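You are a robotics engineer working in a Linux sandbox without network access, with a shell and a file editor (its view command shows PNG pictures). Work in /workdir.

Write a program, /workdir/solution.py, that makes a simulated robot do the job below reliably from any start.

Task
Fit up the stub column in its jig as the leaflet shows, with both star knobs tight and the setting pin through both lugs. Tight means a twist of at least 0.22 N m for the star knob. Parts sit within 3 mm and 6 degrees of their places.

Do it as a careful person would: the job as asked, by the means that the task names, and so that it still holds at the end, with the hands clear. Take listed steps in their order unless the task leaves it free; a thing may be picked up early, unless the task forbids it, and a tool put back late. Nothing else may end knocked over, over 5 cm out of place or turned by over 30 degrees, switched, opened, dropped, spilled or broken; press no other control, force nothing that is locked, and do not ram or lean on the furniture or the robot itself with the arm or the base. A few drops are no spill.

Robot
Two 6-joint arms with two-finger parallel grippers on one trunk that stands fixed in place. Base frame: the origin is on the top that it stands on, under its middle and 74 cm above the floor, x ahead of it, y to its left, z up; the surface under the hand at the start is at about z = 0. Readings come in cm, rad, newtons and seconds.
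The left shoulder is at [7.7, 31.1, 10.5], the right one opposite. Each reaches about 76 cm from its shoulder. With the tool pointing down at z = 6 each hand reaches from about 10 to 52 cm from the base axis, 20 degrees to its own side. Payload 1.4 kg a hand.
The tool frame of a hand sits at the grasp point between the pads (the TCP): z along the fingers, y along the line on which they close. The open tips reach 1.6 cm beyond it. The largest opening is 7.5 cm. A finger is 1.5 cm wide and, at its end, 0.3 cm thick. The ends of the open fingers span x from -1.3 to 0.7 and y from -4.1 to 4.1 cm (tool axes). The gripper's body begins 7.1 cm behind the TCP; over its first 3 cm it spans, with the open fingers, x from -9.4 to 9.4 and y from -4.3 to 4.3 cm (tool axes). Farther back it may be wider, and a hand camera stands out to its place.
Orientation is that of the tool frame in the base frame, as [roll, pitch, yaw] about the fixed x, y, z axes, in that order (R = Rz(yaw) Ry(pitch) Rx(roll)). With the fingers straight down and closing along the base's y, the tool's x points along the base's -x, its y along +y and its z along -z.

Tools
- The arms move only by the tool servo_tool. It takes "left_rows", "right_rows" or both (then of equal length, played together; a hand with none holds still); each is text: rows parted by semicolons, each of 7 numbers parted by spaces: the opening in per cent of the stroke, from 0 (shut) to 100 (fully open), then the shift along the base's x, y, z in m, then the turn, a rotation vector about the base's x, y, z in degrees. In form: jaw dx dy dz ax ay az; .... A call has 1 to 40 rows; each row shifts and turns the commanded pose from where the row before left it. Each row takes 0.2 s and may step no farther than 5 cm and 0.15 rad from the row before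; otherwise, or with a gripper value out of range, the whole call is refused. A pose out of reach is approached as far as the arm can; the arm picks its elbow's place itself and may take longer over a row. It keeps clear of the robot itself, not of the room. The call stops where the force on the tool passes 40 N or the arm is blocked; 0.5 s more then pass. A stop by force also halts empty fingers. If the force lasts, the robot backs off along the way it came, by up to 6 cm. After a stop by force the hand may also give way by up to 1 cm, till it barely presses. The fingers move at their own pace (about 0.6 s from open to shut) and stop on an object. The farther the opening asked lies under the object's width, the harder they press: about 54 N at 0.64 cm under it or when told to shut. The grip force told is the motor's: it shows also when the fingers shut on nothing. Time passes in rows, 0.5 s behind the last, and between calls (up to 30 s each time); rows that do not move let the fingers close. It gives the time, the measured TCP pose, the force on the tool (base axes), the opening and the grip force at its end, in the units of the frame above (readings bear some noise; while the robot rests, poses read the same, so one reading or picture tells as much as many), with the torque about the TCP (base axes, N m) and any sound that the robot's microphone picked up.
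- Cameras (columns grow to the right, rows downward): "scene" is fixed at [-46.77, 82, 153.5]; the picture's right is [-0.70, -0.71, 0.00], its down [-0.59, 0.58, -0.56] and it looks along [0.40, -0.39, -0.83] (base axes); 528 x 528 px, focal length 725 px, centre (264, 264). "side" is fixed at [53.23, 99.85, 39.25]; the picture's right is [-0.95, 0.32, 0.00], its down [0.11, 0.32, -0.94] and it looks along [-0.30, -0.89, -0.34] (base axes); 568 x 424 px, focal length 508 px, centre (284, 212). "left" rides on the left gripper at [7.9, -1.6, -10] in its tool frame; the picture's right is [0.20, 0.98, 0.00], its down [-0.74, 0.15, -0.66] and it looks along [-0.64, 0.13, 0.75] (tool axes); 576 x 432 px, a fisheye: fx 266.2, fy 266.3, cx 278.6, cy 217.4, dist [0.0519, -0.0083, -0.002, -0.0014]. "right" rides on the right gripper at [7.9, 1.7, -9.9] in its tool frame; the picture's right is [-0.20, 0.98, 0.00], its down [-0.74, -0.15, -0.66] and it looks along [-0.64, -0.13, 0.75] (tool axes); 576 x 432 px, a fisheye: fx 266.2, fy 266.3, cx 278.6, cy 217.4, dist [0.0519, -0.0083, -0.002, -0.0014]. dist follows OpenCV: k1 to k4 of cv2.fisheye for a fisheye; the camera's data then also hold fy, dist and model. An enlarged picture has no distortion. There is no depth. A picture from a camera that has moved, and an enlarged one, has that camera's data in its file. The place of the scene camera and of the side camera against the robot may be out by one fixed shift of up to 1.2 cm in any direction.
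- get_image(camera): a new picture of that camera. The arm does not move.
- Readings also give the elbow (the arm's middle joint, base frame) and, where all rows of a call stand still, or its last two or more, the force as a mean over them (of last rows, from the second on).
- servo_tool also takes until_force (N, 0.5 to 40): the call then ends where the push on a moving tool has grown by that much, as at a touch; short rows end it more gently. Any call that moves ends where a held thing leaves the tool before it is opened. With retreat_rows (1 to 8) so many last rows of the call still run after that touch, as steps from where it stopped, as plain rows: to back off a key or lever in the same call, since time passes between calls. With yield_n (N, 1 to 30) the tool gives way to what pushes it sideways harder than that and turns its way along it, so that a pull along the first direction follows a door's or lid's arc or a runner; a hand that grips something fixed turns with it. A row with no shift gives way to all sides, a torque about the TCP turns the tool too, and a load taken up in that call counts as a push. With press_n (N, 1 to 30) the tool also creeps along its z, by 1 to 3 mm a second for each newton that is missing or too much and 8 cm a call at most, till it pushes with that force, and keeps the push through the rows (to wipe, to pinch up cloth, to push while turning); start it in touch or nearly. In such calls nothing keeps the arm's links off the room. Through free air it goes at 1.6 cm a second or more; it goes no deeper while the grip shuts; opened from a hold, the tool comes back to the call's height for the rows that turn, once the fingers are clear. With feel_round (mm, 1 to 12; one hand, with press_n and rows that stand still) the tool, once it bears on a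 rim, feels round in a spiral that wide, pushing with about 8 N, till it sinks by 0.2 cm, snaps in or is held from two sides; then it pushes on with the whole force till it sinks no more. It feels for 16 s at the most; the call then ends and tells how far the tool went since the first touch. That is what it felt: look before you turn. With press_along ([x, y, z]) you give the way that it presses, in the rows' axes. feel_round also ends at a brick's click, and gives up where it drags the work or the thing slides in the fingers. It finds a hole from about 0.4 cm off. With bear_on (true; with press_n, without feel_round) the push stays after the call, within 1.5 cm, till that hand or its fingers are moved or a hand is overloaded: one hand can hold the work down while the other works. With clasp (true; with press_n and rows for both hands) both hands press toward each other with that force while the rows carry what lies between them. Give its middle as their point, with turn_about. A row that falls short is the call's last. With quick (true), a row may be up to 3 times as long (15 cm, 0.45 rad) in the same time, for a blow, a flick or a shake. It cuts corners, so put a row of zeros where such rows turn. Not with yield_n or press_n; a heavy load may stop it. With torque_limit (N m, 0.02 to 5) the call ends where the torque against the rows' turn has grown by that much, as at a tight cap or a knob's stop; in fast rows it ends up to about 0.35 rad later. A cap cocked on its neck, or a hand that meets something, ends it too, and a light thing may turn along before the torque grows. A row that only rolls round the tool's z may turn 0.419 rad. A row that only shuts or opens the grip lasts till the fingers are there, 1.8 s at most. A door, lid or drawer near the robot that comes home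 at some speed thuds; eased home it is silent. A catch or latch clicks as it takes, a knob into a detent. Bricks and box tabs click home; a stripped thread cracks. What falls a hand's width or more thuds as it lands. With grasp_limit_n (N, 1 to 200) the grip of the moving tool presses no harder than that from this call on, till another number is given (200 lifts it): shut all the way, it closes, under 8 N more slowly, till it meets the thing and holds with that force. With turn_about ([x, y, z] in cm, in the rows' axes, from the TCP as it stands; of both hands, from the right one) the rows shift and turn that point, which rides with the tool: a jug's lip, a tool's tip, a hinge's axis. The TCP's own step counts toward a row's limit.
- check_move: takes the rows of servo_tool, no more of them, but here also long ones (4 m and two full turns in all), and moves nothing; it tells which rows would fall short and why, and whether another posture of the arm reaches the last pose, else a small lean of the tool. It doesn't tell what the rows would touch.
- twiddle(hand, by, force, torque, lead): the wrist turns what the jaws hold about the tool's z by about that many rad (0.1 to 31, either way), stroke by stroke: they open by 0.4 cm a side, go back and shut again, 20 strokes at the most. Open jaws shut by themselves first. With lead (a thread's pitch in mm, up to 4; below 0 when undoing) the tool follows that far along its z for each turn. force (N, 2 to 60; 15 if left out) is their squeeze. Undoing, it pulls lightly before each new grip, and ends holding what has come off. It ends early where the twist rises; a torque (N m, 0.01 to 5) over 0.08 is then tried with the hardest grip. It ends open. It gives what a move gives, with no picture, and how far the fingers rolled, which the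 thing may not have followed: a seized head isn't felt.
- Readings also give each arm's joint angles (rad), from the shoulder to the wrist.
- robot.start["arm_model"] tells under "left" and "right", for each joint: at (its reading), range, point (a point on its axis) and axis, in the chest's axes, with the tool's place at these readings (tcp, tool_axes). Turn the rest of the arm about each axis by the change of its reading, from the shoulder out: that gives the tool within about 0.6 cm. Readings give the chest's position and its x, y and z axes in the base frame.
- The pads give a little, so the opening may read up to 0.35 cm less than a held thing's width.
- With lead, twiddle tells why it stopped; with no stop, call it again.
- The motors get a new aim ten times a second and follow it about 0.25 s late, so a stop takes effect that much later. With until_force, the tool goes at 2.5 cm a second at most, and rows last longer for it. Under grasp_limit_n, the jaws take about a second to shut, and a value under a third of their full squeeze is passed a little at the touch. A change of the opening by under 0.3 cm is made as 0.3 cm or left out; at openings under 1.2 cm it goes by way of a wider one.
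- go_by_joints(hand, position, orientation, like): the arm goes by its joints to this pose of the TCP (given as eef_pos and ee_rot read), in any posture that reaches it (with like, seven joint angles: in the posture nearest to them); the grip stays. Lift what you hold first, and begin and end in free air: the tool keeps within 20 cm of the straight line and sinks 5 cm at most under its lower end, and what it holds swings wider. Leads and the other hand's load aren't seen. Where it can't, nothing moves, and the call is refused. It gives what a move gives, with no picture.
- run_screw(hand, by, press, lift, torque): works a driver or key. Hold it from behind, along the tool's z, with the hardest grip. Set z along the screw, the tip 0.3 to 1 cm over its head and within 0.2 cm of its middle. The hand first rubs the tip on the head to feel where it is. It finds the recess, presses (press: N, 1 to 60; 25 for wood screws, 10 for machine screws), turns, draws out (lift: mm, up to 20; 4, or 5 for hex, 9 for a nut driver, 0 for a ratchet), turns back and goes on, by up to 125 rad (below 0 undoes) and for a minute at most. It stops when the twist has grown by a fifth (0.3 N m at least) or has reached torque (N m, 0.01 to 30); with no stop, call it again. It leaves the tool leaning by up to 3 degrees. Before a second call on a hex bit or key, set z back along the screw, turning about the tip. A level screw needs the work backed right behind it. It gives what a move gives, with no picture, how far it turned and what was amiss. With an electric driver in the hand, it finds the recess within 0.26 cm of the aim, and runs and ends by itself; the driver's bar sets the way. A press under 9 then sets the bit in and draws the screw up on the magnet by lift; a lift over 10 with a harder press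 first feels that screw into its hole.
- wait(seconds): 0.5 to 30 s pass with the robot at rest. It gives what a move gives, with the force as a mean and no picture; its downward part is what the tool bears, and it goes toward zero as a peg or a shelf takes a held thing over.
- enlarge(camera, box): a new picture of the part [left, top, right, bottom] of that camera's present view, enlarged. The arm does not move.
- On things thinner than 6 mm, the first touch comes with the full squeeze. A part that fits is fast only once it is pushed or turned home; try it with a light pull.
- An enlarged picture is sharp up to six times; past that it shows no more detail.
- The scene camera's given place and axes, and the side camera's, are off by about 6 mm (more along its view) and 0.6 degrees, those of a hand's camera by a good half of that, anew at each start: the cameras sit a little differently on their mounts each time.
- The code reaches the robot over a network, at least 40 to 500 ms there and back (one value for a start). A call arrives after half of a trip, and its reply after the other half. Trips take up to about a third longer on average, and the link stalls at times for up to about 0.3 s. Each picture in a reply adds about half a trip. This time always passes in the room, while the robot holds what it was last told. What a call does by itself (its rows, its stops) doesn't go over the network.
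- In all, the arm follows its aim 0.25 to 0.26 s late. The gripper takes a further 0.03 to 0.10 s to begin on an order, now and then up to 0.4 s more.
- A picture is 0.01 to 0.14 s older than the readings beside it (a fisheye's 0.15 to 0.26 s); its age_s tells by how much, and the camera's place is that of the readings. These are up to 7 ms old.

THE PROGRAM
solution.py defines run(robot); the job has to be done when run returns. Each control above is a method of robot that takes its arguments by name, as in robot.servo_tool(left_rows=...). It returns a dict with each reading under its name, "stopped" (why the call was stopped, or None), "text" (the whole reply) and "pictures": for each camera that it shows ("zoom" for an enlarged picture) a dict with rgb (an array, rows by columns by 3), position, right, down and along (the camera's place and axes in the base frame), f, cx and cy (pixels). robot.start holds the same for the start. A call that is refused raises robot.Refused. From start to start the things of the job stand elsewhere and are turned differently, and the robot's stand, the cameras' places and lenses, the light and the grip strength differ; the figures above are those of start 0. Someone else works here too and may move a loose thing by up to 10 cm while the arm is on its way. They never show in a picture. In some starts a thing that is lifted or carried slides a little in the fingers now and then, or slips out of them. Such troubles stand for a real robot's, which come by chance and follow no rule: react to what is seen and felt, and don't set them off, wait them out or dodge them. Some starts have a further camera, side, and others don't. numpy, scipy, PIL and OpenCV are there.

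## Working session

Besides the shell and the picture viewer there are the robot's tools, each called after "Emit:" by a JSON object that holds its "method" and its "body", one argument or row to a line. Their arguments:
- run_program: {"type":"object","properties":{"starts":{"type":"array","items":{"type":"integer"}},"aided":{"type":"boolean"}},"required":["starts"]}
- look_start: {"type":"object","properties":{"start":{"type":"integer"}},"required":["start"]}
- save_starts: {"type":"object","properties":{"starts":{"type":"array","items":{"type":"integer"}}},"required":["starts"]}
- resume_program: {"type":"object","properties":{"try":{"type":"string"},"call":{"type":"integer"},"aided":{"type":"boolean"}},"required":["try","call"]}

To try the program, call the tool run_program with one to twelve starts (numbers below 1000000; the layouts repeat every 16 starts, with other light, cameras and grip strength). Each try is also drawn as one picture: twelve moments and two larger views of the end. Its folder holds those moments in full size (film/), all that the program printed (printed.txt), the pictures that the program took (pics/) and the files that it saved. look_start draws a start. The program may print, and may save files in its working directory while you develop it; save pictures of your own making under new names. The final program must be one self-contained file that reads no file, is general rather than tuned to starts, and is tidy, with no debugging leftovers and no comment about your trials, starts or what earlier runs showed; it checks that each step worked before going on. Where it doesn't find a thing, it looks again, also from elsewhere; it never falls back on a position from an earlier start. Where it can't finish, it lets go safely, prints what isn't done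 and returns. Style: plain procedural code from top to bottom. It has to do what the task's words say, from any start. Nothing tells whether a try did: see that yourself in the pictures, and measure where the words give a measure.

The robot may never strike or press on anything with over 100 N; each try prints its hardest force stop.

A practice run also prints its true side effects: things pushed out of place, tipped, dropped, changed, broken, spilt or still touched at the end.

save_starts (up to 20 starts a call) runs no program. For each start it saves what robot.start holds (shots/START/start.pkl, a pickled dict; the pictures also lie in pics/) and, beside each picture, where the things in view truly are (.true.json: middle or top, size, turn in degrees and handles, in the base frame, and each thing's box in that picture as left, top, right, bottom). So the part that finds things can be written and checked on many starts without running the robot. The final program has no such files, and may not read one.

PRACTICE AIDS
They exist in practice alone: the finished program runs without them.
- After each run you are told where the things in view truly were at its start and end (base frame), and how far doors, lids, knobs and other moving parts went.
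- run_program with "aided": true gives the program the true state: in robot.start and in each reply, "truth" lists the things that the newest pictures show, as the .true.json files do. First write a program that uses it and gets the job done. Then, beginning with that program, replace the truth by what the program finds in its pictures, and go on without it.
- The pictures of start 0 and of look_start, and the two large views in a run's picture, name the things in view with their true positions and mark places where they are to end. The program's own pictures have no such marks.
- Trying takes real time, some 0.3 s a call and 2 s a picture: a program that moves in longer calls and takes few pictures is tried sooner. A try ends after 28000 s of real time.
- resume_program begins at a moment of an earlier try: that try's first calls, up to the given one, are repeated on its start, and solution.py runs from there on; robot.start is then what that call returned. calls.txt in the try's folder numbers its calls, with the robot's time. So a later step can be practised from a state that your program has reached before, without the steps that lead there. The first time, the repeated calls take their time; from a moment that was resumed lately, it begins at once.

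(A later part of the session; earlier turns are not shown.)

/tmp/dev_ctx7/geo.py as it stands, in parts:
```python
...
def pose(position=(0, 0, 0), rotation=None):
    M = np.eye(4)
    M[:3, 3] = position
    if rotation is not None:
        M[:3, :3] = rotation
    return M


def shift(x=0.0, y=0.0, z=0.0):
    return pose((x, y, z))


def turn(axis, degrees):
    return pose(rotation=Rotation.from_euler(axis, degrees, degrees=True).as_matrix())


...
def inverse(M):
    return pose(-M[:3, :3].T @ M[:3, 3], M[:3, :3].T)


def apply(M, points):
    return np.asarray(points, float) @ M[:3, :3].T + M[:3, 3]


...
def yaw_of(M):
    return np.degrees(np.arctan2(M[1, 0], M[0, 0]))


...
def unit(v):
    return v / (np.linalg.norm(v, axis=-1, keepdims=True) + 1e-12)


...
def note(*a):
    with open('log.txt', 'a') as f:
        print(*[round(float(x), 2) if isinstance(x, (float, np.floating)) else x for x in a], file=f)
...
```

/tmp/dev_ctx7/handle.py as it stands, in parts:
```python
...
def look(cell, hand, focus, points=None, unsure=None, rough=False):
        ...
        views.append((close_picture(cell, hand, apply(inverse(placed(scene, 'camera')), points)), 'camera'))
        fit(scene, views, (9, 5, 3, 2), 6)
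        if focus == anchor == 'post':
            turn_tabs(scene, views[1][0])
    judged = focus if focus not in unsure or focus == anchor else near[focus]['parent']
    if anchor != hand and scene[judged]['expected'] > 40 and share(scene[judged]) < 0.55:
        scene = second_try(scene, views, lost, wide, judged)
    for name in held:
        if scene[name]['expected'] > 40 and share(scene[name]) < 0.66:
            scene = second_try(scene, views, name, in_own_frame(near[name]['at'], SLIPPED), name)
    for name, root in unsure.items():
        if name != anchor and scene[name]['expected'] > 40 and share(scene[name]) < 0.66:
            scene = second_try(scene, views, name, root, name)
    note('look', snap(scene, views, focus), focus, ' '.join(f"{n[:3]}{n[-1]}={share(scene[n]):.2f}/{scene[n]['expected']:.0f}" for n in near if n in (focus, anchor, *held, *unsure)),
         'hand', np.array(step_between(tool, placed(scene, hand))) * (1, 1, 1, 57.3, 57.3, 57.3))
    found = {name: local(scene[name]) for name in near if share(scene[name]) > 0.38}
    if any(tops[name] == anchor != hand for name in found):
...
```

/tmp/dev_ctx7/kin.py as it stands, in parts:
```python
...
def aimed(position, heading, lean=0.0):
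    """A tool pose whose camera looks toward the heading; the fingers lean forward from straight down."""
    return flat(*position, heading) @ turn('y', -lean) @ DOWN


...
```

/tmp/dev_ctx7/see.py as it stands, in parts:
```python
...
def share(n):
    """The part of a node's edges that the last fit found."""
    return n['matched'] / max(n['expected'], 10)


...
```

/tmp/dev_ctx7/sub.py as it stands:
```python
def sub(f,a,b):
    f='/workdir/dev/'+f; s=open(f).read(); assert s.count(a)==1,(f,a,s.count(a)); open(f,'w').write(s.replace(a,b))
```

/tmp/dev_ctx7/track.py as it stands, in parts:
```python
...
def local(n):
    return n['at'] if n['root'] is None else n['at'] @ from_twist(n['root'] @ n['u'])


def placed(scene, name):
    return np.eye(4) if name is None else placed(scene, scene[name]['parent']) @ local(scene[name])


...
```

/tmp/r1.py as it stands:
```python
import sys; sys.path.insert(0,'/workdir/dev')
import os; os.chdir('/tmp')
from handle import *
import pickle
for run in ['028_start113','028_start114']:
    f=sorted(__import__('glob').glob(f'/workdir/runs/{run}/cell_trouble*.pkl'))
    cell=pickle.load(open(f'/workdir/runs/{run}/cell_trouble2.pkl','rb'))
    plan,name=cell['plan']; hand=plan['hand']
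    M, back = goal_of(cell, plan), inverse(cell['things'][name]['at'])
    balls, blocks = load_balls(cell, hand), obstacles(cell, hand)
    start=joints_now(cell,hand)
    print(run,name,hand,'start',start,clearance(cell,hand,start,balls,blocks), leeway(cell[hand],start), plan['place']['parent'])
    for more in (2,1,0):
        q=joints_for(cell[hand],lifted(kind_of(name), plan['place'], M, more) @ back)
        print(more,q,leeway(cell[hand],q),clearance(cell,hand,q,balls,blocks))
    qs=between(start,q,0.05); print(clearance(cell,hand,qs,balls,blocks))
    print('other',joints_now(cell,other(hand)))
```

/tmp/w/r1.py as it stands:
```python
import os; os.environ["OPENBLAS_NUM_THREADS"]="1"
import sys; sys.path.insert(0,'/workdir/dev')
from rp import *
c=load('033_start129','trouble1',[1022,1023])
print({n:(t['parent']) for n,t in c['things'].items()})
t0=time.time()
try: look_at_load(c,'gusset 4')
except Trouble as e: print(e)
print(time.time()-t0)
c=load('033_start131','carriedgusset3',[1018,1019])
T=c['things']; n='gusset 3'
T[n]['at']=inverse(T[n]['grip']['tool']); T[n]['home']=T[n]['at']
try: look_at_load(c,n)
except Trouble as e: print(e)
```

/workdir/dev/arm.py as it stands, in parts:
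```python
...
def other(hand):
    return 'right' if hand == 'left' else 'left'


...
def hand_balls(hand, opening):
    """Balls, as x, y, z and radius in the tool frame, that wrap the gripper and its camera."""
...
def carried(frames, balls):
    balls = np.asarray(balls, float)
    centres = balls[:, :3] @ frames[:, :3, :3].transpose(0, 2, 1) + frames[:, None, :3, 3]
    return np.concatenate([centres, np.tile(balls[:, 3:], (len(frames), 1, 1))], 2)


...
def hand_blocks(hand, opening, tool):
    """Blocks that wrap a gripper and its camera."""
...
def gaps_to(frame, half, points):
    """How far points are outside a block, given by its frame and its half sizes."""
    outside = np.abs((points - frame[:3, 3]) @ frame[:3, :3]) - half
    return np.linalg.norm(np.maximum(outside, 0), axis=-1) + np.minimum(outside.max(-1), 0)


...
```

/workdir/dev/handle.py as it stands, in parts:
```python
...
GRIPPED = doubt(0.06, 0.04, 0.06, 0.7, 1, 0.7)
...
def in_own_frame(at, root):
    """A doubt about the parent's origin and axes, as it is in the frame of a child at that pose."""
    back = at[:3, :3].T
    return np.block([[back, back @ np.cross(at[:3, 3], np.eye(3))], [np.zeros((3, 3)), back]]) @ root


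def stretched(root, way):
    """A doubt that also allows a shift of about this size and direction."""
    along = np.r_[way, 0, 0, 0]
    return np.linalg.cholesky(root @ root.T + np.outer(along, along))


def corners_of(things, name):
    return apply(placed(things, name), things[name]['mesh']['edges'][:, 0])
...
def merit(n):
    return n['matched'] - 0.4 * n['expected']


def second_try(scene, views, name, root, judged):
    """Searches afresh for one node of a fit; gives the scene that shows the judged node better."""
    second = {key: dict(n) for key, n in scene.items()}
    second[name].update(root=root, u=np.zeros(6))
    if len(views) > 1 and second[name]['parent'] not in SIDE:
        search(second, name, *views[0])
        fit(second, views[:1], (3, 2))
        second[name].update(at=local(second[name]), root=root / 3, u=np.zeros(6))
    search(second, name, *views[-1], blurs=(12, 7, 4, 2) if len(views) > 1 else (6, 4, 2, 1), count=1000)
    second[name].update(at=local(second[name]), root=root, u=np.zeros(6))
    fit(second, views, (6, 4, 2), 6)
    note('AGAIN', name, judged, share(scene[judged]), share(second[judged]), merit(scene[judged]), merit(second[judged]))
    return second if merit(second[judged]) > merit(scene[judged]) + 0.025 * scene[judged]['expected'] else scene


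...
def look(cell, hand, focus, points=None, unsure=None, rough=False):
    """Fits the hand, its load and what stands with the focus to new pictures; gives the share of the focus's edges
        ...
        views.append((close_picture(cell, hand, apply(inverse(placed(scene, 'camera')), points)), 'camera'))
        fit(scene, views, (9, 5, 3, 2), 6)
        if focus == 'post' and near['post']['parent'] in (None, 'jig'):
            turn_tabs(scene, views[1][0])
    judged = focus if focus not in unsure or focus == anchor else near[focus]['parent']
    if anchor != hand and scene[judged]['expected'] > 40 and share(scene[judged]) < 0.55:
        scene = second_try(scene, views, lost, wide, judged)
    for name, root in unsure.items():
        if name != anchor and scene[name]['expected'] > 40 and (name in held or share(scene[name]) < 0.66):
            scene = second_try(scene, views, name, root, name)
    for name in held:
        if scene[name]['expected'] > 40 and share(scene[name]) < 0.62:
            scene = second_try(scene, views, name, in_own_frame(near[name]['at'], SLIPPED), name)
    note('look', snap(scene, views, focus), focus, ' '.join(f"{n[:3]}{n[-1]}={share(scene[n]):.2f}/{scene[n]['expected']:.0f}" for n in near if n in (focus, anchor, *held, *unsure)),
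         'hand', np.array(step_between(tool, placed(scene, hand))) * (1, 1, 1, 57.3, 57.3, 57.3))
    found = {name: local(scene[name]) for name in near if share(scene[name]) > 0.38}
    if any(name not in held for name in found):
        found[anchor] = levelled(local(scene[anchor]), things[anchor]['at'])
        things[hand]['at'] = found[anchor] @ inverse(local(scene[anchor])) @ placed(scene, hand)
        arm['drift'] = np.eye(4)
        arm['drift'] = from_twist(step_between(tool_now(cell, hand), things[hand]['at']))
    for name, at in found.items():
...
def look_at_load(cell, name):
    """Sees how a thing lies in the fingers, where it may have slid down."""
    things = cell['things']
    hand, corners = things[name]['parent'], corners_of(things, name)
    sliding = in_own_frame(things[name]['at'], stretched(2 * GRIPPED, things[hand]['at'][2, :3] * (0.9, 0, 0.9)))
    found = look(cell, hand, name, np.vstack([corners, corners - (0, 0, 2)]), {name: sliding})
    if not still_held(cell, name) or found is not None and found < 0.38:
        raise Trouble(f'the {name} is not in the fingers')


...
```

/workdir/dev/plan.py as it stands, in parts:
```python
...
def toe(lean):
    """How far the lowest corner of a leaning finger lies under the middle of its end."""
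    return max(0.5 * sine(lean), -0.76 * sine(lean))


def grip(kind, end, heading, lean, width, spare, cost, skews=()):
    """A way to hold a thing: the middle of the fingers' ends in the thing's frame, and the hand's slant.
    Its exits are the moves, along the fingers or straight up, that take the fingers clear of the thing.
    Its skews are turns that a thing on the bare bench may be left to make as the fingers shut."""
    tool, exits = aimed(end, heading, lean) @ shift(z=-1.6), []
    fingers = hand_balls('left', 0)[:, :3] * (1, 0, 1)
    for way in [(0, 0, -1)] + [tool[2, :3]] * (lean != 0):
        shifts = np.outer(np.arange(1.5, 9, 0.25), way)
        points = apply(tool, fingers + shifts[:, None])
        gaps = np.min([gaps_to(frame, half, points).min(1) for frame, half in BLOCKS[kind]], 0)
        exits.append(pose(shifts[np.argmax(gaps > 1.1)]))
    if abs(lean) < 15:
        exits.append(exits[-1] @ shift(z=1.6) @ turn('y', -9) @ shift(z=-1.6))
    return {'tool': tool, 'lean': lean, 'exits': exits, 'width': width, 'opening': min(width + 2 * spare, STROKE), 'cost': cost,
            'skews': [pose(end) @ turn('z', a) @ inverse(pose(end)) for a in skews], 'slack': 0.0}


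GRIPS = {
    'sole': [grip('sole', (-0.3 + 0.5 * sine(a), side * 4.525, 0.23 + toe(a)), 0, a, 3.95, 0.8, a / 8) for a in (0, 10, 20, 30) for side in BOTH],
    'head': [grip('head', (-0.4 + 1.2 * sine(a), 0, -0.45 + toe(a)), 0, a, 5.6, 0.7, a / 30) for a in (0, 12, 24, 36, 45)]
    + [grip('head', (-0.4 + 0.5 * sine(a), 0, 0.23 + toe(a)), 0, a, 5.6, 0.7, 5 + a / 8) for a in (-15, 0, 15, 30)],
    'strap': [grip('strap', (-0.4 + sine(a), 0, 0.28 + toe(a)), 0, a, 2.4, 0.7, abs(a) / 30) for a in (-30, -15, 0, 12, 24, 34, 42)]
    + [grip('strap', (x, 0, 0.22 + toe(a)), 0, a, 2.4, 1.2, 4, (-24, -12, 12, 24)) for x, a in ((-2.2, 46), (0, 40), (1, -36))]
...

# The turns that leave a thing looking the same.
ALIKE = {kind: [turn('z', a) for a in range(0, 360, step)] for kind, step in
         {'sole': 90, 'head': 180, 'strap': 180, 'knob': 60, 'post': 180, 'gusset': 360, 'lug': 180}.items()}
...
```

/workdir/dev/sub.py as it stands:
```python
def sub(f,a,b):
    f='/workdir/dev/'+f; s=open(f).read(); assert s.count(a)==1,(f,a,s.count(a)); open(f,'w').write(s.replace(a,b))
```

View /tmp/a.png

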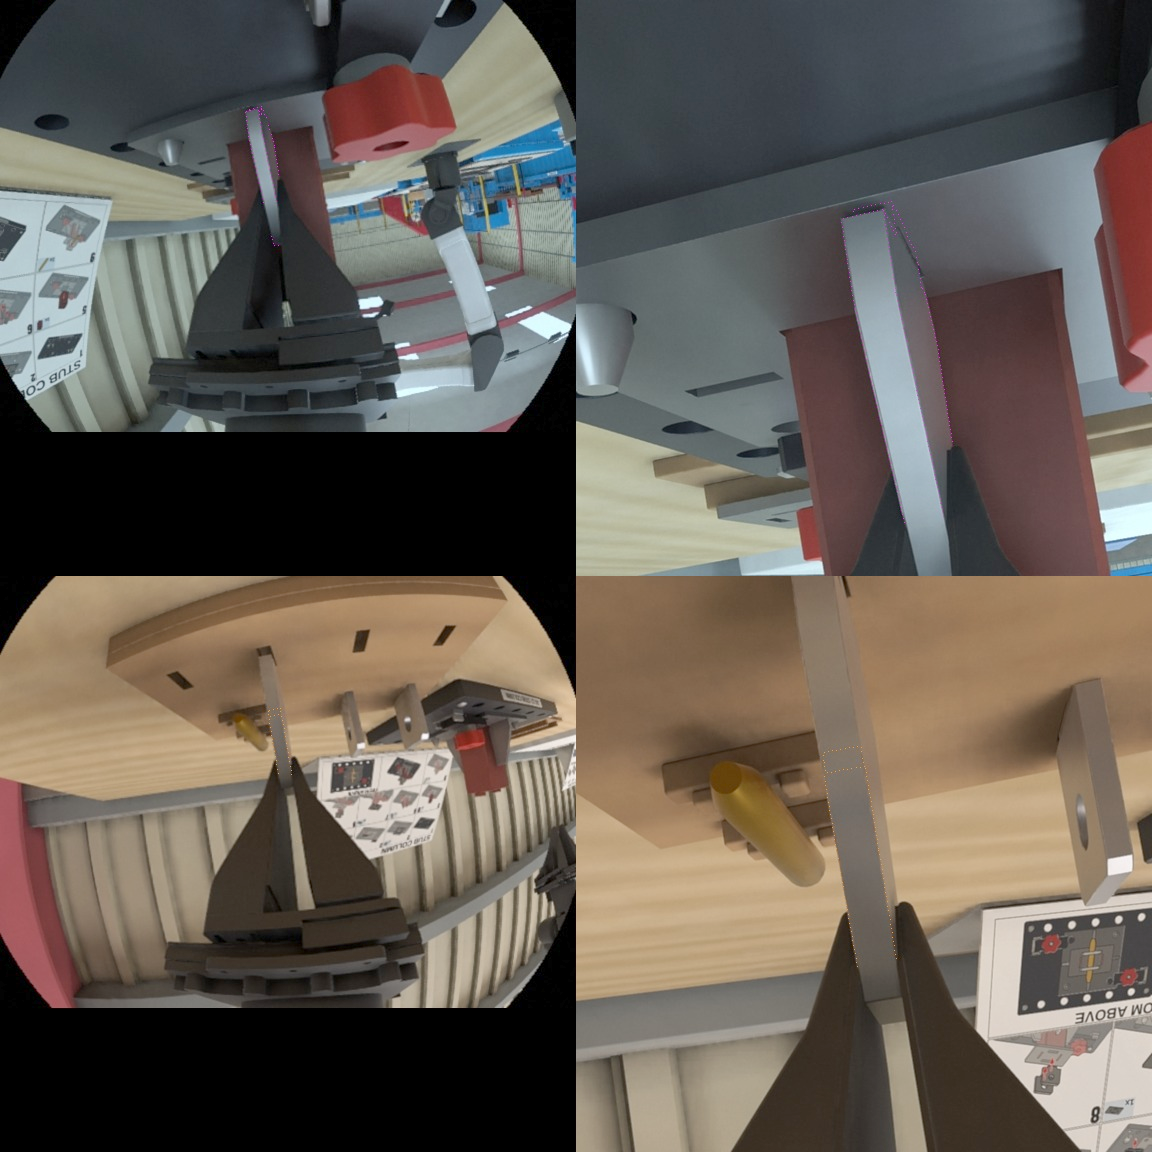

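```bash
cd /workdir/dev && cat > /tmp/w/e1.py <<'E'
import sys; sys.path.insert(0,'/workdir/dev')
from sub import sub
f='/workdir/dev/handle.py'
sub(f,'''def stretched(root, way):
    """A doubt that also allows a shift of about this size and direction."""
    along = np.r_[way, 0, 0, 0]
    return np.linalg.cholesky(root @ root.T + np.outer(along, along))


''','')
sub(f,'''    return second if merit(second[judged]) > merit(scene[judged]) + 0.025 * scene[judged]['expected'] else scene
''','''    return better(scene, second, judged)


def follow_slide(scene, views, name):
    """Tries a held thing farther and farther down between the fingers; gives the scene that shows it best."""
    down, best = -unit(placed(scene, scene[name]['parent'])[2, :3] * (1, 0, 1)), scene
    for far in np.arange(0.25, 3.3, 0.3):
        second, at = {key: dict(n) for key, n in scene.items()}, pose(far * down) @ local(scene[name])
        second[name].update(at=at, root=in_own_frame(at, 2 * GRIPPED), u=np.zeros(6))
        fit(second, views[:1], (4,))
        fit(second, views, (8, 4, 2), 6)
        note('   slide', far, share(second[name]), merit(second[name]), merit(scene[name]))
        best = better(best, second, name)
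    return best
''')
sub(f,'''def second_try(''','''def better(scene, second, name):
    """The second of two fitted scenes if it shows a node clearly better than the first."""
    return second if merit(second[name]) > merit(scene[name]) + 0.025 * scene[name]['expected'] else scene


def second_try(''')
sub(f,'''scene[name]['expected'] > 40 and (name in held or share(scene[name]) < 0.66):''','''scene[name]['expected'] > 40 and share(scene[name]) < 0.66:''')
sub(f,'''    for name in held:
        if scene[name]['expected'] > 40''','''    for name in held:
        if rough and anchor == hand:
            scene = follow_slide(scene, views, name)
        if scene[name]['expected'] > 40''')
sub(f,'''    sliding = in_own_frame(things[name]['at'], stretched(2 * GRIPPED, things[hand]['at'][2, :3] * (0.9, 0, 0.9)))
    found = look(cell, hand, name, np.vstack([corners, corners - (0, 0, 2)]), {name: sliding})''','''    found = look(cell, hand, name, np.vstack([corners, corners - (0, 0, 2)]), rough=True)''')
E
python /tmp/w/e1.py; cd /tmp/w; rm -rf log.txt snaps; python r1.py; cat log.txt;  python -c "
import cv2,numpy as np
a=cv2.imread('snaps/001.jpg');b=cv2.imread('snaps/002.jpg')
im=np.vstack([a,b]); cv2.imwrite('/tmp/a.png',(255*(im/255.)**0.75).astype(np.uint8)[576:])"
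```

```text
{'left': None, 'right': None, 'jig': None, 'rest': None, 'sole': 'jig', 'head': 'rest', 'holder': None, 'gusset 1': 'holder', 'gusset 2': 'holder', 'gusset 3': 'holder', 'gusset 4': 'right', 'lug 1': 'holder', 'lug 2': 'holder', 'pin': 'holder', 'leaflet': None, 'post': 'sole', 'strap 1': 'jig', 'knob 1': 'jig', 'knob 2': 'jig', 'strap 2': 'jig'}
0.38556814193725586
AGAIN gusset 4 gusset 4 0.75 0.79 67.39 81.1
look 1 gusset 4 gus4=0.79/209 hand [0. 0. 0. 0. 0. 0.]
   moved gusset 4 [ 0.13  0.   -0.35 -0.09 -0.45 -0.42] 0.0
SLID gusset 4 [ 0.29 -0.01  0.14 -0.11  0.63 -0.65]
AGAIN gusset 3 gusset 3 0.47 0.43 14.5 5.45
AGAIN gusset 3 gusset 3 0.47 0.64 14.5 26.28
look 2 gusset 3 gus3=0.64/108 hand [0. 0. 0. 0. 0. 0.]
   moved gusset 3 [-0.4   0.12  0.7   0.52 -5.37 -5.32] 0.0
SLID gusset 3 [-1.04 -0.07  0.04  4.13  5.37  3.39]Traceback (most recent call last):
  File "/tmp/w/e1.py", line 4, in <module>
    sub(f,'''def stretched(root, way):
    ~~~^^^^^^^^^^^^^^^^^^^^^^^^^^^^^^^
        """A doubt that also allows a shift of about this size and direction."""
        ^^^^^^^^^^^^^^^^^^^^^^^^^^^^^^^^^^^^^^^^^^^^^^^^^^^^^^^^^^^^^^^^^^^^^^^^
    ...<3 lines>...
    
    
    ''','')
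    ^^^^^^^
  File "/workdir/dev/sub.py", line 2, in sub
    f='/workdir/dev/'+f; s=open(f).read(); assert s.count(a)==1,(f,a,s.count(a)); open(f,'w').write(s.replace(a,b))
                           ~~~~^^^
FileNotFoundError: [Errno 2] No such file or directory: '/workdir/dev//workdir/dev/handle.py'
```

View /tmp/a.png

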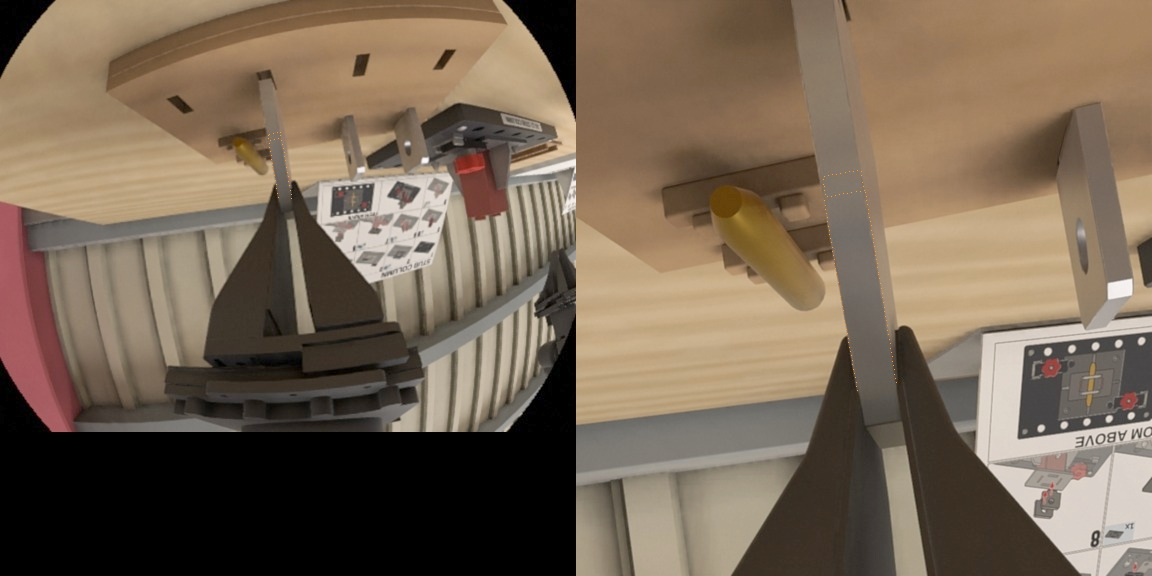

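```bash
cd /tmp/w; sed -i "s#f='/workdir/dev/handle.py'#f='handle.py'#" e1.py; python e1.py;  rm -rf log.txt snaps; python r1.py; cat log.txt;  python -c "
import cv2,numpy as np
a=cv2.imread('snaps/001.jpg');b=cv2.imread('snaps/002.jpg')
im=np.vstack([a,b]); cv2.imwrite('/tmp/a.png',(255*(im/255.)**0.75).astype(np.uint8)[576:])"
```

```text
{'left': None, 'right': None, 'jig': None, 'rest': None, 'sole': 'jig', 'head': 'rest', 'holder': None, 'gusset 1': 'holder', 'gusset 2': 'holder', 'gusset 3': 'holder', 'gusset 4': 'right', 'lug 1': 'holder', 'lug 2': 'holder', 'pin': 'holder', 'leaflet': None, 'post': 'sole', 'strap 1': 'jig', 'knob 1': 'jig', 'knob 2': 'jig', 'strap 2': 'jig'}
0.46688175201416016
   slide 0.25 0.78 78.54 67.39
   slide 0.55 0.8 76.41 67.39
   slide 0.85 0.76 68.79 67.39
   slide 1.15 0.62 41.47 67.39
   slide 1.45 0.55 26.19 67.39
   slide 1.75 0.53 22.82 67.39
   slide 2.05 0.51 19.96 67.39
   slide 2.35 0.47 12.52 67.39
   slide 2.65 0.48 13.78 67.39
   slide 2.95 0.45 8.58 67.39
   slide 3.25 0.41 1.31 67.39
look 1 gusset 4 gus4=0.78/209 hand [0. 0. 0. 0. 0. 0.]
   moved gusset 4 [-0.06  0.04 -0.35  0.29  1.79 -0.32] 0.0
SLID gusset 4 [ 0.27 -0.02  0.18  0.07 -1.61 -0.98]
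   slide 0.25 0.55 31.38 14.5
   slide 0.55 0.57 38.45 14.5
   slide 0.85 0.59 45.41 14.5
   slide 1.15 0.61 53.52 14.5
   slide 1.45 0.69 69.32 14.5
   slide 1.75 0.66 62.85 14.5
   slide 2.05 0.63 54.21 14.5
   slide 2.35 0.62 52.69 14.5
   slide 2.65 0.56 38.02 14.5
   slide 2.95 0.5 24.43 14.5
   slide 3.25 0.5 22.41 14.5
look 2 gusset 3 gus3=0.69/243 hand [0. 0. 0. 0. 0. 0.]
   moved gusset 3 [ 0.27 -0.08 -1.52 -0.97  1.3  -0.69] 0.0
SLID gusset 3 [ 1.33  0.02  0.83 -0.19 -1.3   1.18]
```

View /tmp/a.png

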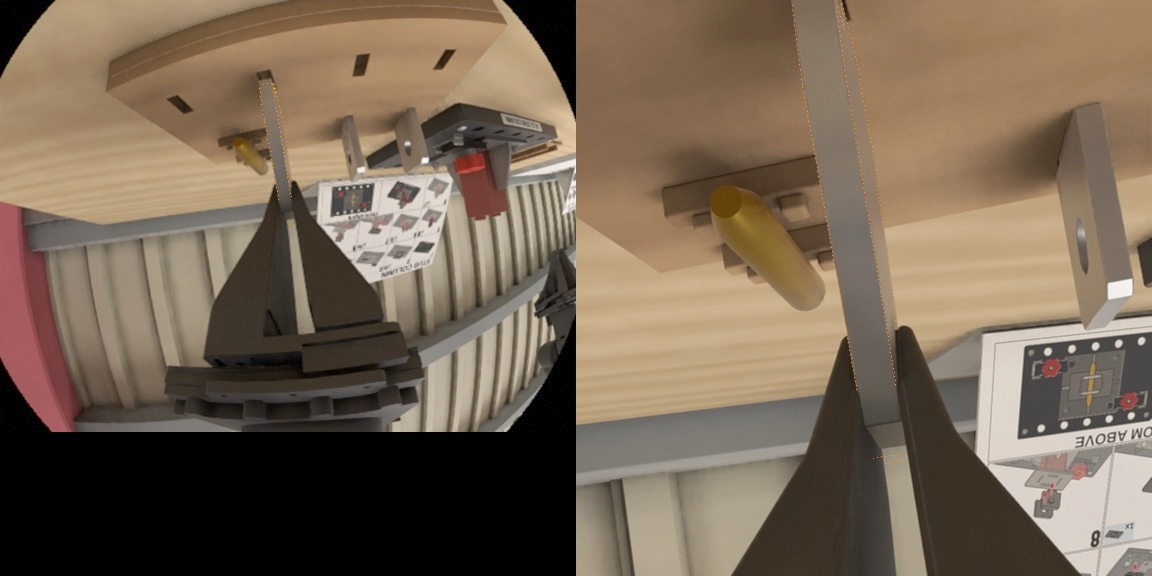

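```bash
cd /workdir/dev && ./A 032 033
cat > /tmp/w/e2.py <<'E'
import sys; sys.path.insert(0,'/workdir/dev')
from sub import sub
f='plan.py'
sub(f,'''def grip(kind, end, heading, lean, width, spare, cost, skews=()):
    """A way to hold a thing: the middle of the fingers' ends in the thing's frame, and the hand's slant.
    Its exits are the moves, along the fingers or straight up, that take the fingers clear of the thing.
    Its skews are turns that a thing on the bare bench may be left to make as the fingers shut."""
    tool, exits = aimed(end, heading, lean) @ shift(z=-1.6), []
    fingers = hand_balls('left', 0)[:, :3] * (1, 0, 1)
    for way in [(0, 0, -1)] + [tool[2, :3]] * (lean != 0):
        shifts = np.outer(np.arange(1.5, 9, 0.25), way)
        points = apply(tool, fingers + shifts[:, None])
''','''def grip(kind, end, heading, lean, width, spare, cost, skews=(), lying=np.eye(4)):
    """A way to hold a thing that stands, or lies at the given pose: the middle of the fingers' ends, and the hand's slant.
    Its exits are the moves, along the fingers or straight up, that take the fingers clear of the thing.
    Its skews are turns that a thing on the bare bench may be left to make as the fingers shut."""
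    tool, exits = inverse(lying) @ aimed(end, heading, lean) @ shift(z=-1.6), []
    fingers = hand_balls('left', 0)[:, :3] * (1, 0, 1)
    for way in [(0, 0, -1)] + [(lying @ tool)[2, :3]] * (lean != 0):
        shifts = np.outer(np.arange(1.5, 9, 0.25), way)
        points = apply(tool, fingers + shifts[:, None])
''')
sub(f,'''# The turns that leave a thing looking the same.''','''# The poses in which a thing can come to rest on a flat top, and grips that take it up from those that are not upright.
RESTING = {'sole': [np.eye(4)], 'head': [np.eye(4)], 'pin': [shift(z=0.627)],
           'strap': [np.eye(4), shift(0, 0.5, 1.2) @ turn('x', 90)],
           'knob': [np.eye(4), shift(z=2.4) @ turn('x', 180), shift(0, 1.2, 1.76) @ turn('x', 90)],
           'post': [np.eye(4)] + [shift(5, 0, 2.5) @ turn('y', -90) @ turn('z', a) for a in (0, 90)],
           'gusset': [shift(z=0.56)] + [shift(0, 0.88 * a, 0.29) @ turn('x', 90 * a) for a in BOTH],
           'lug': [shift(z=0.56), shift(0, 0.8, 0.29) @ turn('x', 90)]}
SLANTS = [(heading, lean) for heading in (0, 180) for lean in (-30, -15, 0, 15, 30, 42)]
RESCUES = {'strap': [grip('strap', (x, 0, 0.7), h, a, 1.0, 0.7, abs(a) / 30, lying=RESTING['strap'][1]) for h, a in SLANTS for x in (-2.6, 2.6)],
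           'knob': [grip('knob', (0, 0, 1.65 + toe(a)), h + b, a, 2.3, 0.7, abs(a) / 30, lying=RESTING['knob'][1]) for h, a in SLANTS for b in (30,)]
           + [grip('knob', (0, 0, 2.2), h, a, 2.4, 0.7, abs(a) / 30, lying=RESTING['knob'][2]) for h, a in SLANTS],
           'post': [grip('post', (1.5, 0, 1.6), h, a, 5.0, 1.0, abs(a) / 30, lying=M) for h, a in SLANTS for M in RESTING['post'][1:]],
           'gusset': [grip('gusset', (-0.05, 0, 0.23 + toe(a)), h + 90, a, 3.7, 0.7, abs(a) / 10, lying=M) for h, a in SLANTS for M in RESTING['gusset'][1:]],
           'lug': [grip('lug', (0, 0, 0.23 + toe(a)), h + 90, a, 4.4, 0.7, abs(a) / 10, lying=RESTING['lug'][1]) for h, a in SLANTS]}

# The turns that leave a thing looking the same.''')
open('/workdir/dev/plan.py','a').write('''

def takings(kind, giver, g):
    """The ways in which the other hand can close on a thing held by this grip: the gap between the hands, the grip and the like pose."""
    blocks, found = hand_blocks(giver, g['width'], g['tool']) + hand_blocks(giver, g['opening'], g['tool']), []
    for taken_by, alike in itertools.product(GRIPS[kind], ALIKE[kind]):
        tools = np.array([alike @ taken_by['tool'] @ shift(z=-back) for back in (0, 1.5, 3, 6)])
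        balls = carried(tools, np.vstack([hand_balls(other(giver), taken_by[key]) for key in ('width', 'opening')]))
        gap = min((gaps_to(frame, half, balls[..., :3]) - 1.3 * balls[..., 3]).min() for frame, half in blocks)
        if gap > 0.15 and not taken_by['skews']:
            found.append((gap, taken_by, alike))
    return found
''')
E
python /tmp/w/e2.py; cd /tmp/w; cat > t.py <<'E'
import sys; sys.path.insert(0,'/workdir/dev')
from plan import *
for kind in RESTING:
    print(kind,[apply(M,MESH[kind]['edges'][:,0]).min(0)[2].round(2) for M in RESTING[kind]], [apply(M,MESH[kind]['edges'][:,0]).mean(0) for M in RESTING[kind]])
for kind,gs in RESCUES.items():
    for i,g in enumerate(gs):
        t=takings(kind,'left',g)
        print(kind,i,g['lean'],g['width'],g['tool'][:3,0],len(t),[(round(float(a),1),b['lean'],round(yaw_of(b['tool']@DOWN))) for a,b,c in sorted(t,key=lambda e:-e[0])[:4]])
E
python t.py
```

```text
115 sol0 st2l0! st2l12 st1l12 kn1l0 kn2l12 pol45
116 sol0 st2l0 st1l0 kn2l0 kn1l24 pol15 gu3r45 gu3l0 gu4r45 gu4l45 gu2r45 gu1r45 hel12 lu2r45 lu1r30 pir45tt
118 sol0:2 st2l12 st1r12! st1r24 kn1l12 kn2r0 pol30 gu1r0_ gu1r45! gu1r38 gu4r0_ gu4l0 gu3r-12_ gu3l45 gu2r-12_ gu2r45 hel12 lu1r45 lu2r0_ lu2r30 pil32tt
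119 sol0 st2l0 st1l-36:24!!!_ st1l0 kn1l0 kn2l12 pol30 gu1r0_ gu1l0 gu4r0_ gu4l45 gu3r0_ gu3r45 gu2r-12_ gu2r45 hel12 lu1r30 lu2r30 pir0t
123 sol0 st1l0 st2l0 kn2l0! kn2l24 kn1l12! kn1l-14 pol45!_ pol15
124 sol0 st2l24 st1r24 kn1l0 kn2r0 pol30~ gu2r0_ gu2r0:3 gu1r0_ gu1r0:2 gu3r0_ gu3l45:8~ gu4r0_ gu4r38 hel24 lu2r30~ lu1r30 pir45t
128 sol0:10!!_!~!!!!!~!~ sol10#!
129 sol0 st1l0 st2l12! st2l-36_ st2r0~ kn2r24_ kn2l0 kn1r0 pol30 gu4r45:5!_ gu4l7 gu3r38! gu3r38! gu3r-12~_ gu3l45 gu1r38 gu2r0_ gu2r45 hel24 lu2r30 lu1r30 pir45tt
130 sol0:10!!_!! sol10 st1l0~~ st2l40_ st2l0 kn2l0 kn1r44_ kn1l0 pol15 gu1l38 gu1l0 gu2l38 gu3r45:2 gu4l45 hel12 lu2r58:2! lu1r52 pil45t
131 sol0:5 st1l0 st2l12~ kn1l0 kn2l24 pol45~ gu4r0_ gu4l45 gu1l0~ gu2l0 gu3r45:5~~~~~#!
136 sol0 st1l0 st2l12 kn1l12 kn2r0 pol15 gu1l45 gu1l0 gu2l45 gu3r45 gu4l45 hel12 lu2r45 lu1l30 pil45tt
137 sol0 st2l0 st1l0 kn1l0 kn2r0 pol30 gu1l45 gu1l0~~ gu2l45 gu3r45 gu4l45:2 hel12 lu2r45:2 lu1r45 pil45tt
139 sol0 st2l0! st2l-15 st1l0 kn1l0 kn2l12!# kn2l-14 pol45#!_ pol15 gu4r0_ gu4l38 gu2l0 gu1l0 gu3r45 hel0 lu2r58:2 lu1l0_ lu1r58 pir32t
142 sol0 st2l0 st1l12 kn1l12 kn2r24!
sole [np.float64(0.0)] [array([-0.  , -0.  ,  0.22])]
head [np.float64(0.0)] [array([ 0.  , -0.  ,  0.24])]
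pin [np.float64(-0.0)] [array([-0.59, -0.  ,  0.63])]
strap [np.float64(0.0), np.float64(0.0)] [array([-0.  ,  0.  ,  0.36]), array([-0.  ,  0.14,  1.2 ])]
knob [np.float64(0.0), np.float64(0.0), np.float64(-0.03)] [array([-0.  ,  0.  ,  1.07]), array([-0.  , -0.  ,  1.33]), array([-0.  ,  0.13,  1.76])]
post [np.float64(0.0), np.float64(0.0), np.float64(-0.0)] [array([-0.  ,  0.  ,  5.92]), array([-0.92,  0.  ,  2.5 ]), array([-0.92,  0.  ,  2.5 ])]
gusset [np.float64(-0.0), np.float64(0.0), np.float64(-0.0)] [array([-0.15,  0.08,  1.54]), array([-0.15,  0.1 ,  0.21]), array([-0.15, -0.1 ,  0.37])]
lug [np.float64(-0.0), np.float64(-0.0)] [array([-0.  ,  0.08,  2.66]), array([-0.  , -1.29,  0.37])]
strap 0 -30 1.0 [-0.87  0.5   0.  ] 0 []
strap 1 -30 1.0 [-0.87  0.5   0.  ] 12 [(1.5, 42, 0), (1.4, 0, 0), (1.4, 34, 0), (1.3, -15, 0)]
strap 2 -15 1.0 [-0.97  0.26  0.  ] 6 [(0.5, 20, 90), (0.5, -36, 90), (0.5, 40, 90), (0.5, 0, 90)]
strap 3 -15 1.0 [-0.97  0.26  0.  ] 12 [(1.4, 42, 0), (1.4, 0, 0), (1.3, 34, 0), (1.2, -15, 0)]
strap 4 0 1.0 [-1.  0.  0.] 7 [(0.5, 20, 90), (0.5, 20, 90), (0.5, -18, 90), (0.4, 0, 90)]
strap 5 0 1.0 [-1.  0.  0.] 9 [(1.3, 42, 0), (1.2, 0, 0), (1.1, 34, 0), (1.1, -15, 0)]
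strap 6 15 1.0 [-0.97 -0.26 -0.  ] 1 [(0.2, 40, 90)]
strap 7 15 1.0 [-0.97 -0.26 -0.  ] 4 [(0.6, 42, 0), (0.4, 34, 0), (0.4, 0, 0), (0.4, -15, 0)]
strap 8 30 1.0 [-0.87 -0.5  -0.  ] 2 [(0.2, 42, 0), (0.2, 0, 0)]
strap 9 30 1.0 [-0.87 -0.5  -0.  ] 1 [(0.2, 40, 90)]
strap 10 42 1.0 [-0.74 -0.67 -0.  ] 9 [(0.8, 42, 0), (0.7, 0, 0), (0.6, 34, 0), (0.6, -15, 0)]
strap 11 42 1.0 [-0.74 -0.67 -0.  ] 3 [(0.3, 40, 90), (0.2, -18, 90), (0.2, 0, 90)]
strap 12 -30 1.0 [0.87 0.5  0.  ] 9 [(1.5, 42, 0), (1.4, 0, 0), (1.4, 34, 0), (1.3, -15, 0)]
strap 13 -30 1.0 [0.87 0.5  0.  ] 0 []
strap 14 -15 1.0 [0.97 0.26 0.  ] 12 [(1.4, 42, 0), (1.4, 0, 0), (1.3, 34, 0), (1.2, -15, 0)]
strap 15 -15 1.0 [0.97 0.26 0.  ] 6 [(0.5, 20, 90), (0.5, -36, 90), (0.5, 40, 90), (0.5, 0, 90)]
strap 16 0 1.0 [ 1. -0.  0.] 9 [(1.3, 42, 0), (1.2, 0, 0), (1.1, 34, 0), (1.1, -15, 0)]
strap 17 0 1.0 [ 1. -0.  0.] 7 [(0.5, 20, 90), (0.5, 20, 90), (0.4, 0, 90), (0.4, 40, 90)]
strap 18 15 1.0 [ 0.97 -0.26  0.  ] 4 [(0.6, 42, 0), (0.4, 34, 0), (0.4, 0, 0), (0.4, -15, 0)]
strap 19 15 1.0 [ 0.97 -0.26  0.  ] 1 [(0.2, 40, 90)]
strap 20 30 1.0 [ 0.87 -0.5  -0.  ] 1 [(0.2, 40, 90)]
strap 21 30 1.0 [ 0.87 -0.5  -0.  ] 2 [(0.2, 42, 0), (0.2, 0, 0)]
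strap 22 42 1.0 [ 0.74 -0.67 -0.  ] 3 [(0.3, 40, 90), (0.2, -18, 90), (0.2, 0, 90)]
strap 23 42 1.0 [ 0.74 -0.67 -0.  ] 9 [(0.8, 42, 0), (0.7, 0, 0), (0.6, 34, 0), (0.6, -15, 0)]
knob 0 -30 2.3 [-0.75  0.43 -0.5 ] 8 [(0.3, 44, 0), (0.3, 44, 0), (0.2, 12, 0), (0.2, 12, 0)]
knob 1 -15 2.3 [-0.84  0.48 -0.26] 12 [(0.5, 36, 0), (0.5, 36, 0), (0.5, 44, 0), (0.5, 44, 0)]
knob 2 0 2.3 [-0.87  0.5   0.  ] 14 [(0.6, 24, 0), (0.6, 24, 0), (0.6, 44, 0), (0.6, 44, 0)]
knob 3 15 2.3 [-0.84  0.48  0.26] 14 [(0.7, 44, 0), (0.7, 44, 0), (0.7, 36, 0), (0.7, 36, 0)]
knob 4 30 2.3 [-0.75  0.43  0.5 ] 14 [(1.0, 44, 0), (1.0, 44, 0), (1.0, 36, 0), (1.0, 36, 0)]
knob 5 42 2.3 [-0.64  0.37  0.67] 14 [(1.1, 36, 0), (1.1, 36, 0), (1.1, 44, 0), (1.1, 44, 0)]
knob 6 -30 2.3 [ 0.75 -0.43 -0.5 ] 8 [(0.3, 44, 0), (0.3, 44, 0), (0.2, 12, 0), (0.2, 12, 0)]
knob 7 -15 2.3 [ 0.84 -0.48 -0.26] 12 [(0.5, 36, 0), (0.5, 36, 0), (0.5, 44, 0), (0.5, 44, 0)]
knob 8 0 2.3 [ 0.87 -0.5  -0.  ] 14 [(0.6, 24, 0), (0.6, 24, 0), (0.6, 44, 0), (0.6, 44, 0)]
knob 9 15 2.3 [ 0.84 -0.48  0.26] 14 [(0.7, 44, 0), (0.7, 44, 0), (0.7, 36, 0), (0.7, 36, 0)]
knob 10 30 2.3 [ 0.75 -0.43  0.5 ] 14 [(1.0, 44, 0), (1.0, 44, 0), (1.0, 36, 0), (1.0, 36, 0)]
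knob 11 42 2.3 [ 0.64 -0.37  0.67] 14 [(1.1, 36, 0), (1.1, 36, 0), (1.1, 44, 0), (1.1, 44, 0)]
knob 12 -30 2.4 [-0.87  0.5   0.  ] 4 [(0.7, -28, 0), (0.7, -14, 0), (0.5, 0, 0), (0.2, -28, 0)]
knob 13 -15 2.4 [-0.97  0.26  0.  ] 7 [(0.9, -28, 0), (0.8, -14, 0), (0.8, 0, 0), (0.5, 12, 0)]
knob 14 0 2.4 [-1.  0.  0.] 6 [(0.9, -28, 0), (0.9, -14, 0), (0.7, 0, 0), (0.5, 12, 0)]
knob 15 15 2.4 [-0.97 -0.26 -0.  ] 5 [(0.8, -28, 0), (0.7, -14, 0), (0.5, 0, 0), (0.4, -28, 0)]
knob 16 30 2.4 [-0.87 -0.5  -0.  ] 6 [(0.6, -28, 0), (0.4, -28, 0), (0.4, -14, 0), (0.3, -14, 0)]
knob 17 42 2.4 [-0.74 -0.67 -0.  ] 6 [(0.5, -28, 0), (0.4, -14, 0), (0.4, -28, 0), (0.3, 0, 0)]
knob 18 -30 2.4 [0.87 0.5  0.  ] 4 [(0.7, -28, 0), (0.7, -14, 0), (0.5, 0, 0), (0.2, -28, 0)]
knob 19 -15 2.4 [0.97 0.26 0.  ] 7 [(0.9, -28, 0), (0.8, -14, 0), (0.8, 0, 0), (0.5, 12, 0)]
knob 20 0 2.4 [ 1. -0.  0.] 6 [(0.9, -28, 0), (0.9, -14, 0), (0.7, 0, 0), (0.5, 12, 0)]
knob 21 15 2.4 [ 0.97 -0.26  0.  ] 5 [(0.8, -28, 0), (0.7, -14, 0), (0.5, 0, 0), (0.4, -28, 0)]
knob 22 30 2.4 [ 0.87 -0.5  -0.  ] 6 [(0.6, -28, 0), (0.4, -28, 0), (0.4, -14, 0), (0.3, 0, 0)]
knob 23 42 2.4 [ 0.74 -0.67 -0.  ] 6 [(0.5, -28, 0), (0.4, -14, 0), (0.4, -28, 0), (0.3, 0, 0)]
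post 0 -30 5.0 [0.5  0.   0.87] 18 [(3.8, 30, 90), (3.8, 30, 90), (3.7, 15, 90), (3.7, 15, 90)]
post 1 -30 5.0 [ 0.   -0.5   0.87] 18 [(3.8, 30, 0), (3.8, 30, 0), (3.7, 15, 0), (3.7, 15, 0)]
post 2 -15 5.0 [0.26 0.   0.97] 17 [(3.7, 30, 90), (3.7, 30, 90), (3.7, 15, 90), (3.7, 15, 90)]
post 3 -15 5.0 [ 0.   -0.26  0.97] 17 [(3.7, 30, 0), (3.7, 30, 0), (3.7, 15, 0), (3.7, 15, 0)]
post 4 0 5.0 [-0.  0.  1.] 16 [(3.1, 45, 90), (3.0, 30, 90), (3.0, 60, 90), (3.0, 60, 90)]
post 5 0 5.0 [-0.  0.  1.] 16 [(3.1, 45, 0), (3.0, 30, 0), (3.0, 60, 0), (3.0, 60, 0)]
post 6 15 5.0 [-0.26  0.    0.97] 8 [(2.2, 30, 0), (2.0, 60, 0), (2.0, 45, 0), (1.4, 60, 90)]
post 7 15 5.0 [-0.    0.26  0.97] 8 [(2.2, 30, 90), (2.0, 60, 90), (2.0, 45, 90), (1.4, 60, 0)]
post 8 30 5.0 [-0.5   0.    0.87] 2 [(1.2, 60, 0), (0.9, 45, 0)]
post 9 30 5.0 [-0.    0.5   0.87] 2 [(1.2, 60, 90), (0.9, 45, 90)]
post 10 42 5.0 [-0.67  0.    0.74] 1 [(0.5, 60, 0)]
post 11 42 5.0 [-0.    0.67  0.74] 1 [(0.5, 60, 90)]
post 12 -30 5.0 [ 0.5  -0.   -0.87] 0 []
post 13 -30 5.0 [ 0.   -0.5  -0.87] 0 []
post 14 -15 5.0 [ 0.26 -0.   -0.97] 0 []
post 15 -15 5.0 [-0.   -0.26 -0.97] 0 []
post 16 0 5.0 [ 0. -0. -1.] 10 [(0.8, 0, 0), (0.6, 15, 0), (0.6, 15, 0), (0.5, 15, 90)]
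post 17 0 5.0 [-0. -0. -1.] 10 [(0.8, 0, 90), (0.6, 15, 90), (0.6, 15, 90), (0.5, 15, 0)]
post 18 15 5.0 [-0.26 -0.   -0.97] 18 [(1.6, 15, 90), (1.6, 15, 90), (1.5, 0, 0), (1.4, 15, 0)]
post 19 15 5.0 [-0.    0.26 -0.97] 18 [(1.6, 15, 0), (1.6, 15, 0), (1.5, 0, 90), (1.4, 15, 90)]
post 20 30 5.0 [-0.5  -0.   -0.87] 18 [(2.2, 15, 90), (2.2, 15, 90), (2.1, 15, 0), (2.1, 0, 0)]
post 21 30 5.0 [-0.    0.5  -0.87] 18 [(2.2, 15, 0), (2.2, 15, 0), (2.1, 15, 90), (2.1, 0, 90)]
post 22 42 5.0 [-0.67 -0.   -0.74] 19 [(2.9, 15, 90), (2.9, 15, 90), (2.9, 30, 90), (2.9, 30, 90)]
post 23 42 5.0 [-0.    0.67 -0.74] 19 [(2.9, 15, 0), (2.9, 15, 0), (2.9, 30, 0), (2.9, 30, 0)]
gusset 0 -30 3.7 [-0.   -0.5  -0.87] 0 []
gusset 1 -30 3.7 [-0.    0.5   0.87] 13 [(2.2, -20, 0), (2.1, -10, 0), (2.0, 0, 0), (1.7, 45, 180)]
gusset 2 -15 3.7 [-0.   -0.26 -0.97] 0 []
gusset 3 -15 3.7 [-0.    0.26  0.97] 13 [(2.2, -20, 0), (2.1, -10, 0), (2.0, 0, 0), (1.8, 38, 180)]
gusset 4 0 3.7 [-0. -0. -1.] 8 [(0.8, 0, 0), (0.7, -10, 0), (0.5, 38, 180), (0.4, 45, 180)]
gusset 5 0 3.7 [-0. -0.  1.] 13 [(2.2, -20, 0), (2.1, -10, 0), (2.0, 0, 0), (1.7, 45, 180)]
gusset 6 15 3.7 [-0.    0.26 -0.97] 12 [(1.2, -20, 0), (1.1, -10, 0), (1.1, 0, 0), (0.9, 54, 180)]
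gusset 7 15 3.7 [-0.   -0.26  0.97] 13 [(1.6, -20, 0), (1.6, 0, 0), (1.6, -10, 0), (1.5, 54, 180)]
gusset 8 30 3.7 [-0.    0.5  -0.87] 13 [(1.5, -20, 0), (1.5, -10, 0), (1.4, 0, 0), (1.3, 54, 180)]
gusset 9 30 3.7 [-0.   -0.5   0.87] 2 [(0.5, -24, 180), (0.2, -12, 180)]
gusset 10 42 3.7 [-0.    0.67 -0.74] 13 [(1.8, -20, 0), (1.7, -10, 0), (1.6, 0, 0), (1.4, 54, 180)]
gusset 11 42 3.7 [-0.   -0.67  0.74] 0 []
gusset 12 -30 3.7 [ 0.   -0.5   0.87] 13 [(2.2, -20, 0), (2.1, -10, 0), (2.0, 0, 0), (1.7, 45, 180)]
gusset 13 -30 3.7 [ 0.    0.5  -0.87] 0 []
gusset 14 -15 3.7 [ 0.   -0.26  0.97] 13 [(2.2, -20, 0), (2.1, -10, 0), (2.0, 0, 0), (1.8, 38, 180)]
gusset 15 -15 3.7 [ 0.    0.26 -0.97] 0 []
gusset 16 0 3.7 [0. 0. 1.] 13 [(2.2, -20, 0), (2.1, -10, 0), (2.0, 0, 0), (1.7, 45, 180)]
gusset 17 0 3.7 [ 0.  0. -1.] 8 [(0.8, 0, 0), (0.7, -10, 0), (0.5, 38, 180), (0.4, 45, 180)]
gusset 18 15 3.7 [0.   0.26 0.97] 13 [(1.9, -20, 0), (1.6, 0, 0), (1.6, -10, 0), (1.5, 54, 180)]
gusset 19 15 3.7 [ 0.   -0.26 -0.97] 12 [(1.2, -20, 0), (1.1, -10, 0), (1.1, 0, 0), (0.9, 54, 180)]
gusset 20 30 3.7 [0.   0.5  0.87] 2 [(0.2, -20, 0), (0.2, -24, 180)]
gusset 21 30 3.7 [ 0.   -0.5  -0.87] 13 [(1.5, -20, 0), (1.5, -10, 0), (1.4, 0, 0), (1.3, 54, 180)]
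gusset 22 42 3.7 [0.   0.67 0.74] 0 []
gusset 23 42 3.7 [ 0.   -0.67 -0.74] 13 [(1.8, -20, 0), (1.7, -10, 0), (1.6, 0, 0), (1.4, 54, 180)]
lug 0 -30 4.4 [-0.    0.5   0.87] 14 [(2.2, 52, 0), (2.2, 52, 0), (2.1, 58, 0), (2.1, 58, 0)]
lug 1 -15 4.4 [-0.    0.26  0.97] 14 [(2.2, 52, 0), (2.2, 52, 0), (2.1, 58, 0), (2.1, 58, 0)]
lug 2 0 4.4 [-0. -0.  1.] 14 [(2.2, 52, 0), (2.2, 52, 0), (2.2, 58, 0), (2.2, 58, 0)]
lug 3 15 4.4 [-0.   -0.26  0.97] 14 [(1.9, 52, 0), (1.8, 58, 0), (1.6, 58, 0), (1.6, 52, 0)]
lug 4 30 4.4 [-0.   -0.5   0.87] 1 [(0.2, 58, 0)]
lug 5 42 4.4 [-0.   -0.67  0.74] 1 [(0.2, 58, 0)]
lug 6 -30 4.4 [ 0.    0.5  -0.87] 0 []
lug 7 -15 4.4 [ 0.    0.26 -0.97] 0 []
lug 8 0 4.4 [ 0.  0. -1.] 14 [(0.8, 30, 0), (0.8, 30, 0), (0.7, 15, 0), (0.7, 15, 0)]
lug 9 15 4.4 [ 0.   -0.26 -0.97] 14 [(1.1, 15, 0), (1.1, 15, 0), (1.1, 52, 0), (1.1, 52, 0)]
lug 10 30 4.4 [ 0.   -0.5  -0.87] 14 [(1.6, 52, 0), (1.6, 52, 0), (1.5, 58, 0), (1.5, 58, 0)]
lug 11 42 4.4 [ 0.   -0.67 -0.74] 14 [(1.8, 52, 0), (1.8, 52, 0), (1.7, 58, 0), (1.7, 58, 0)]
```

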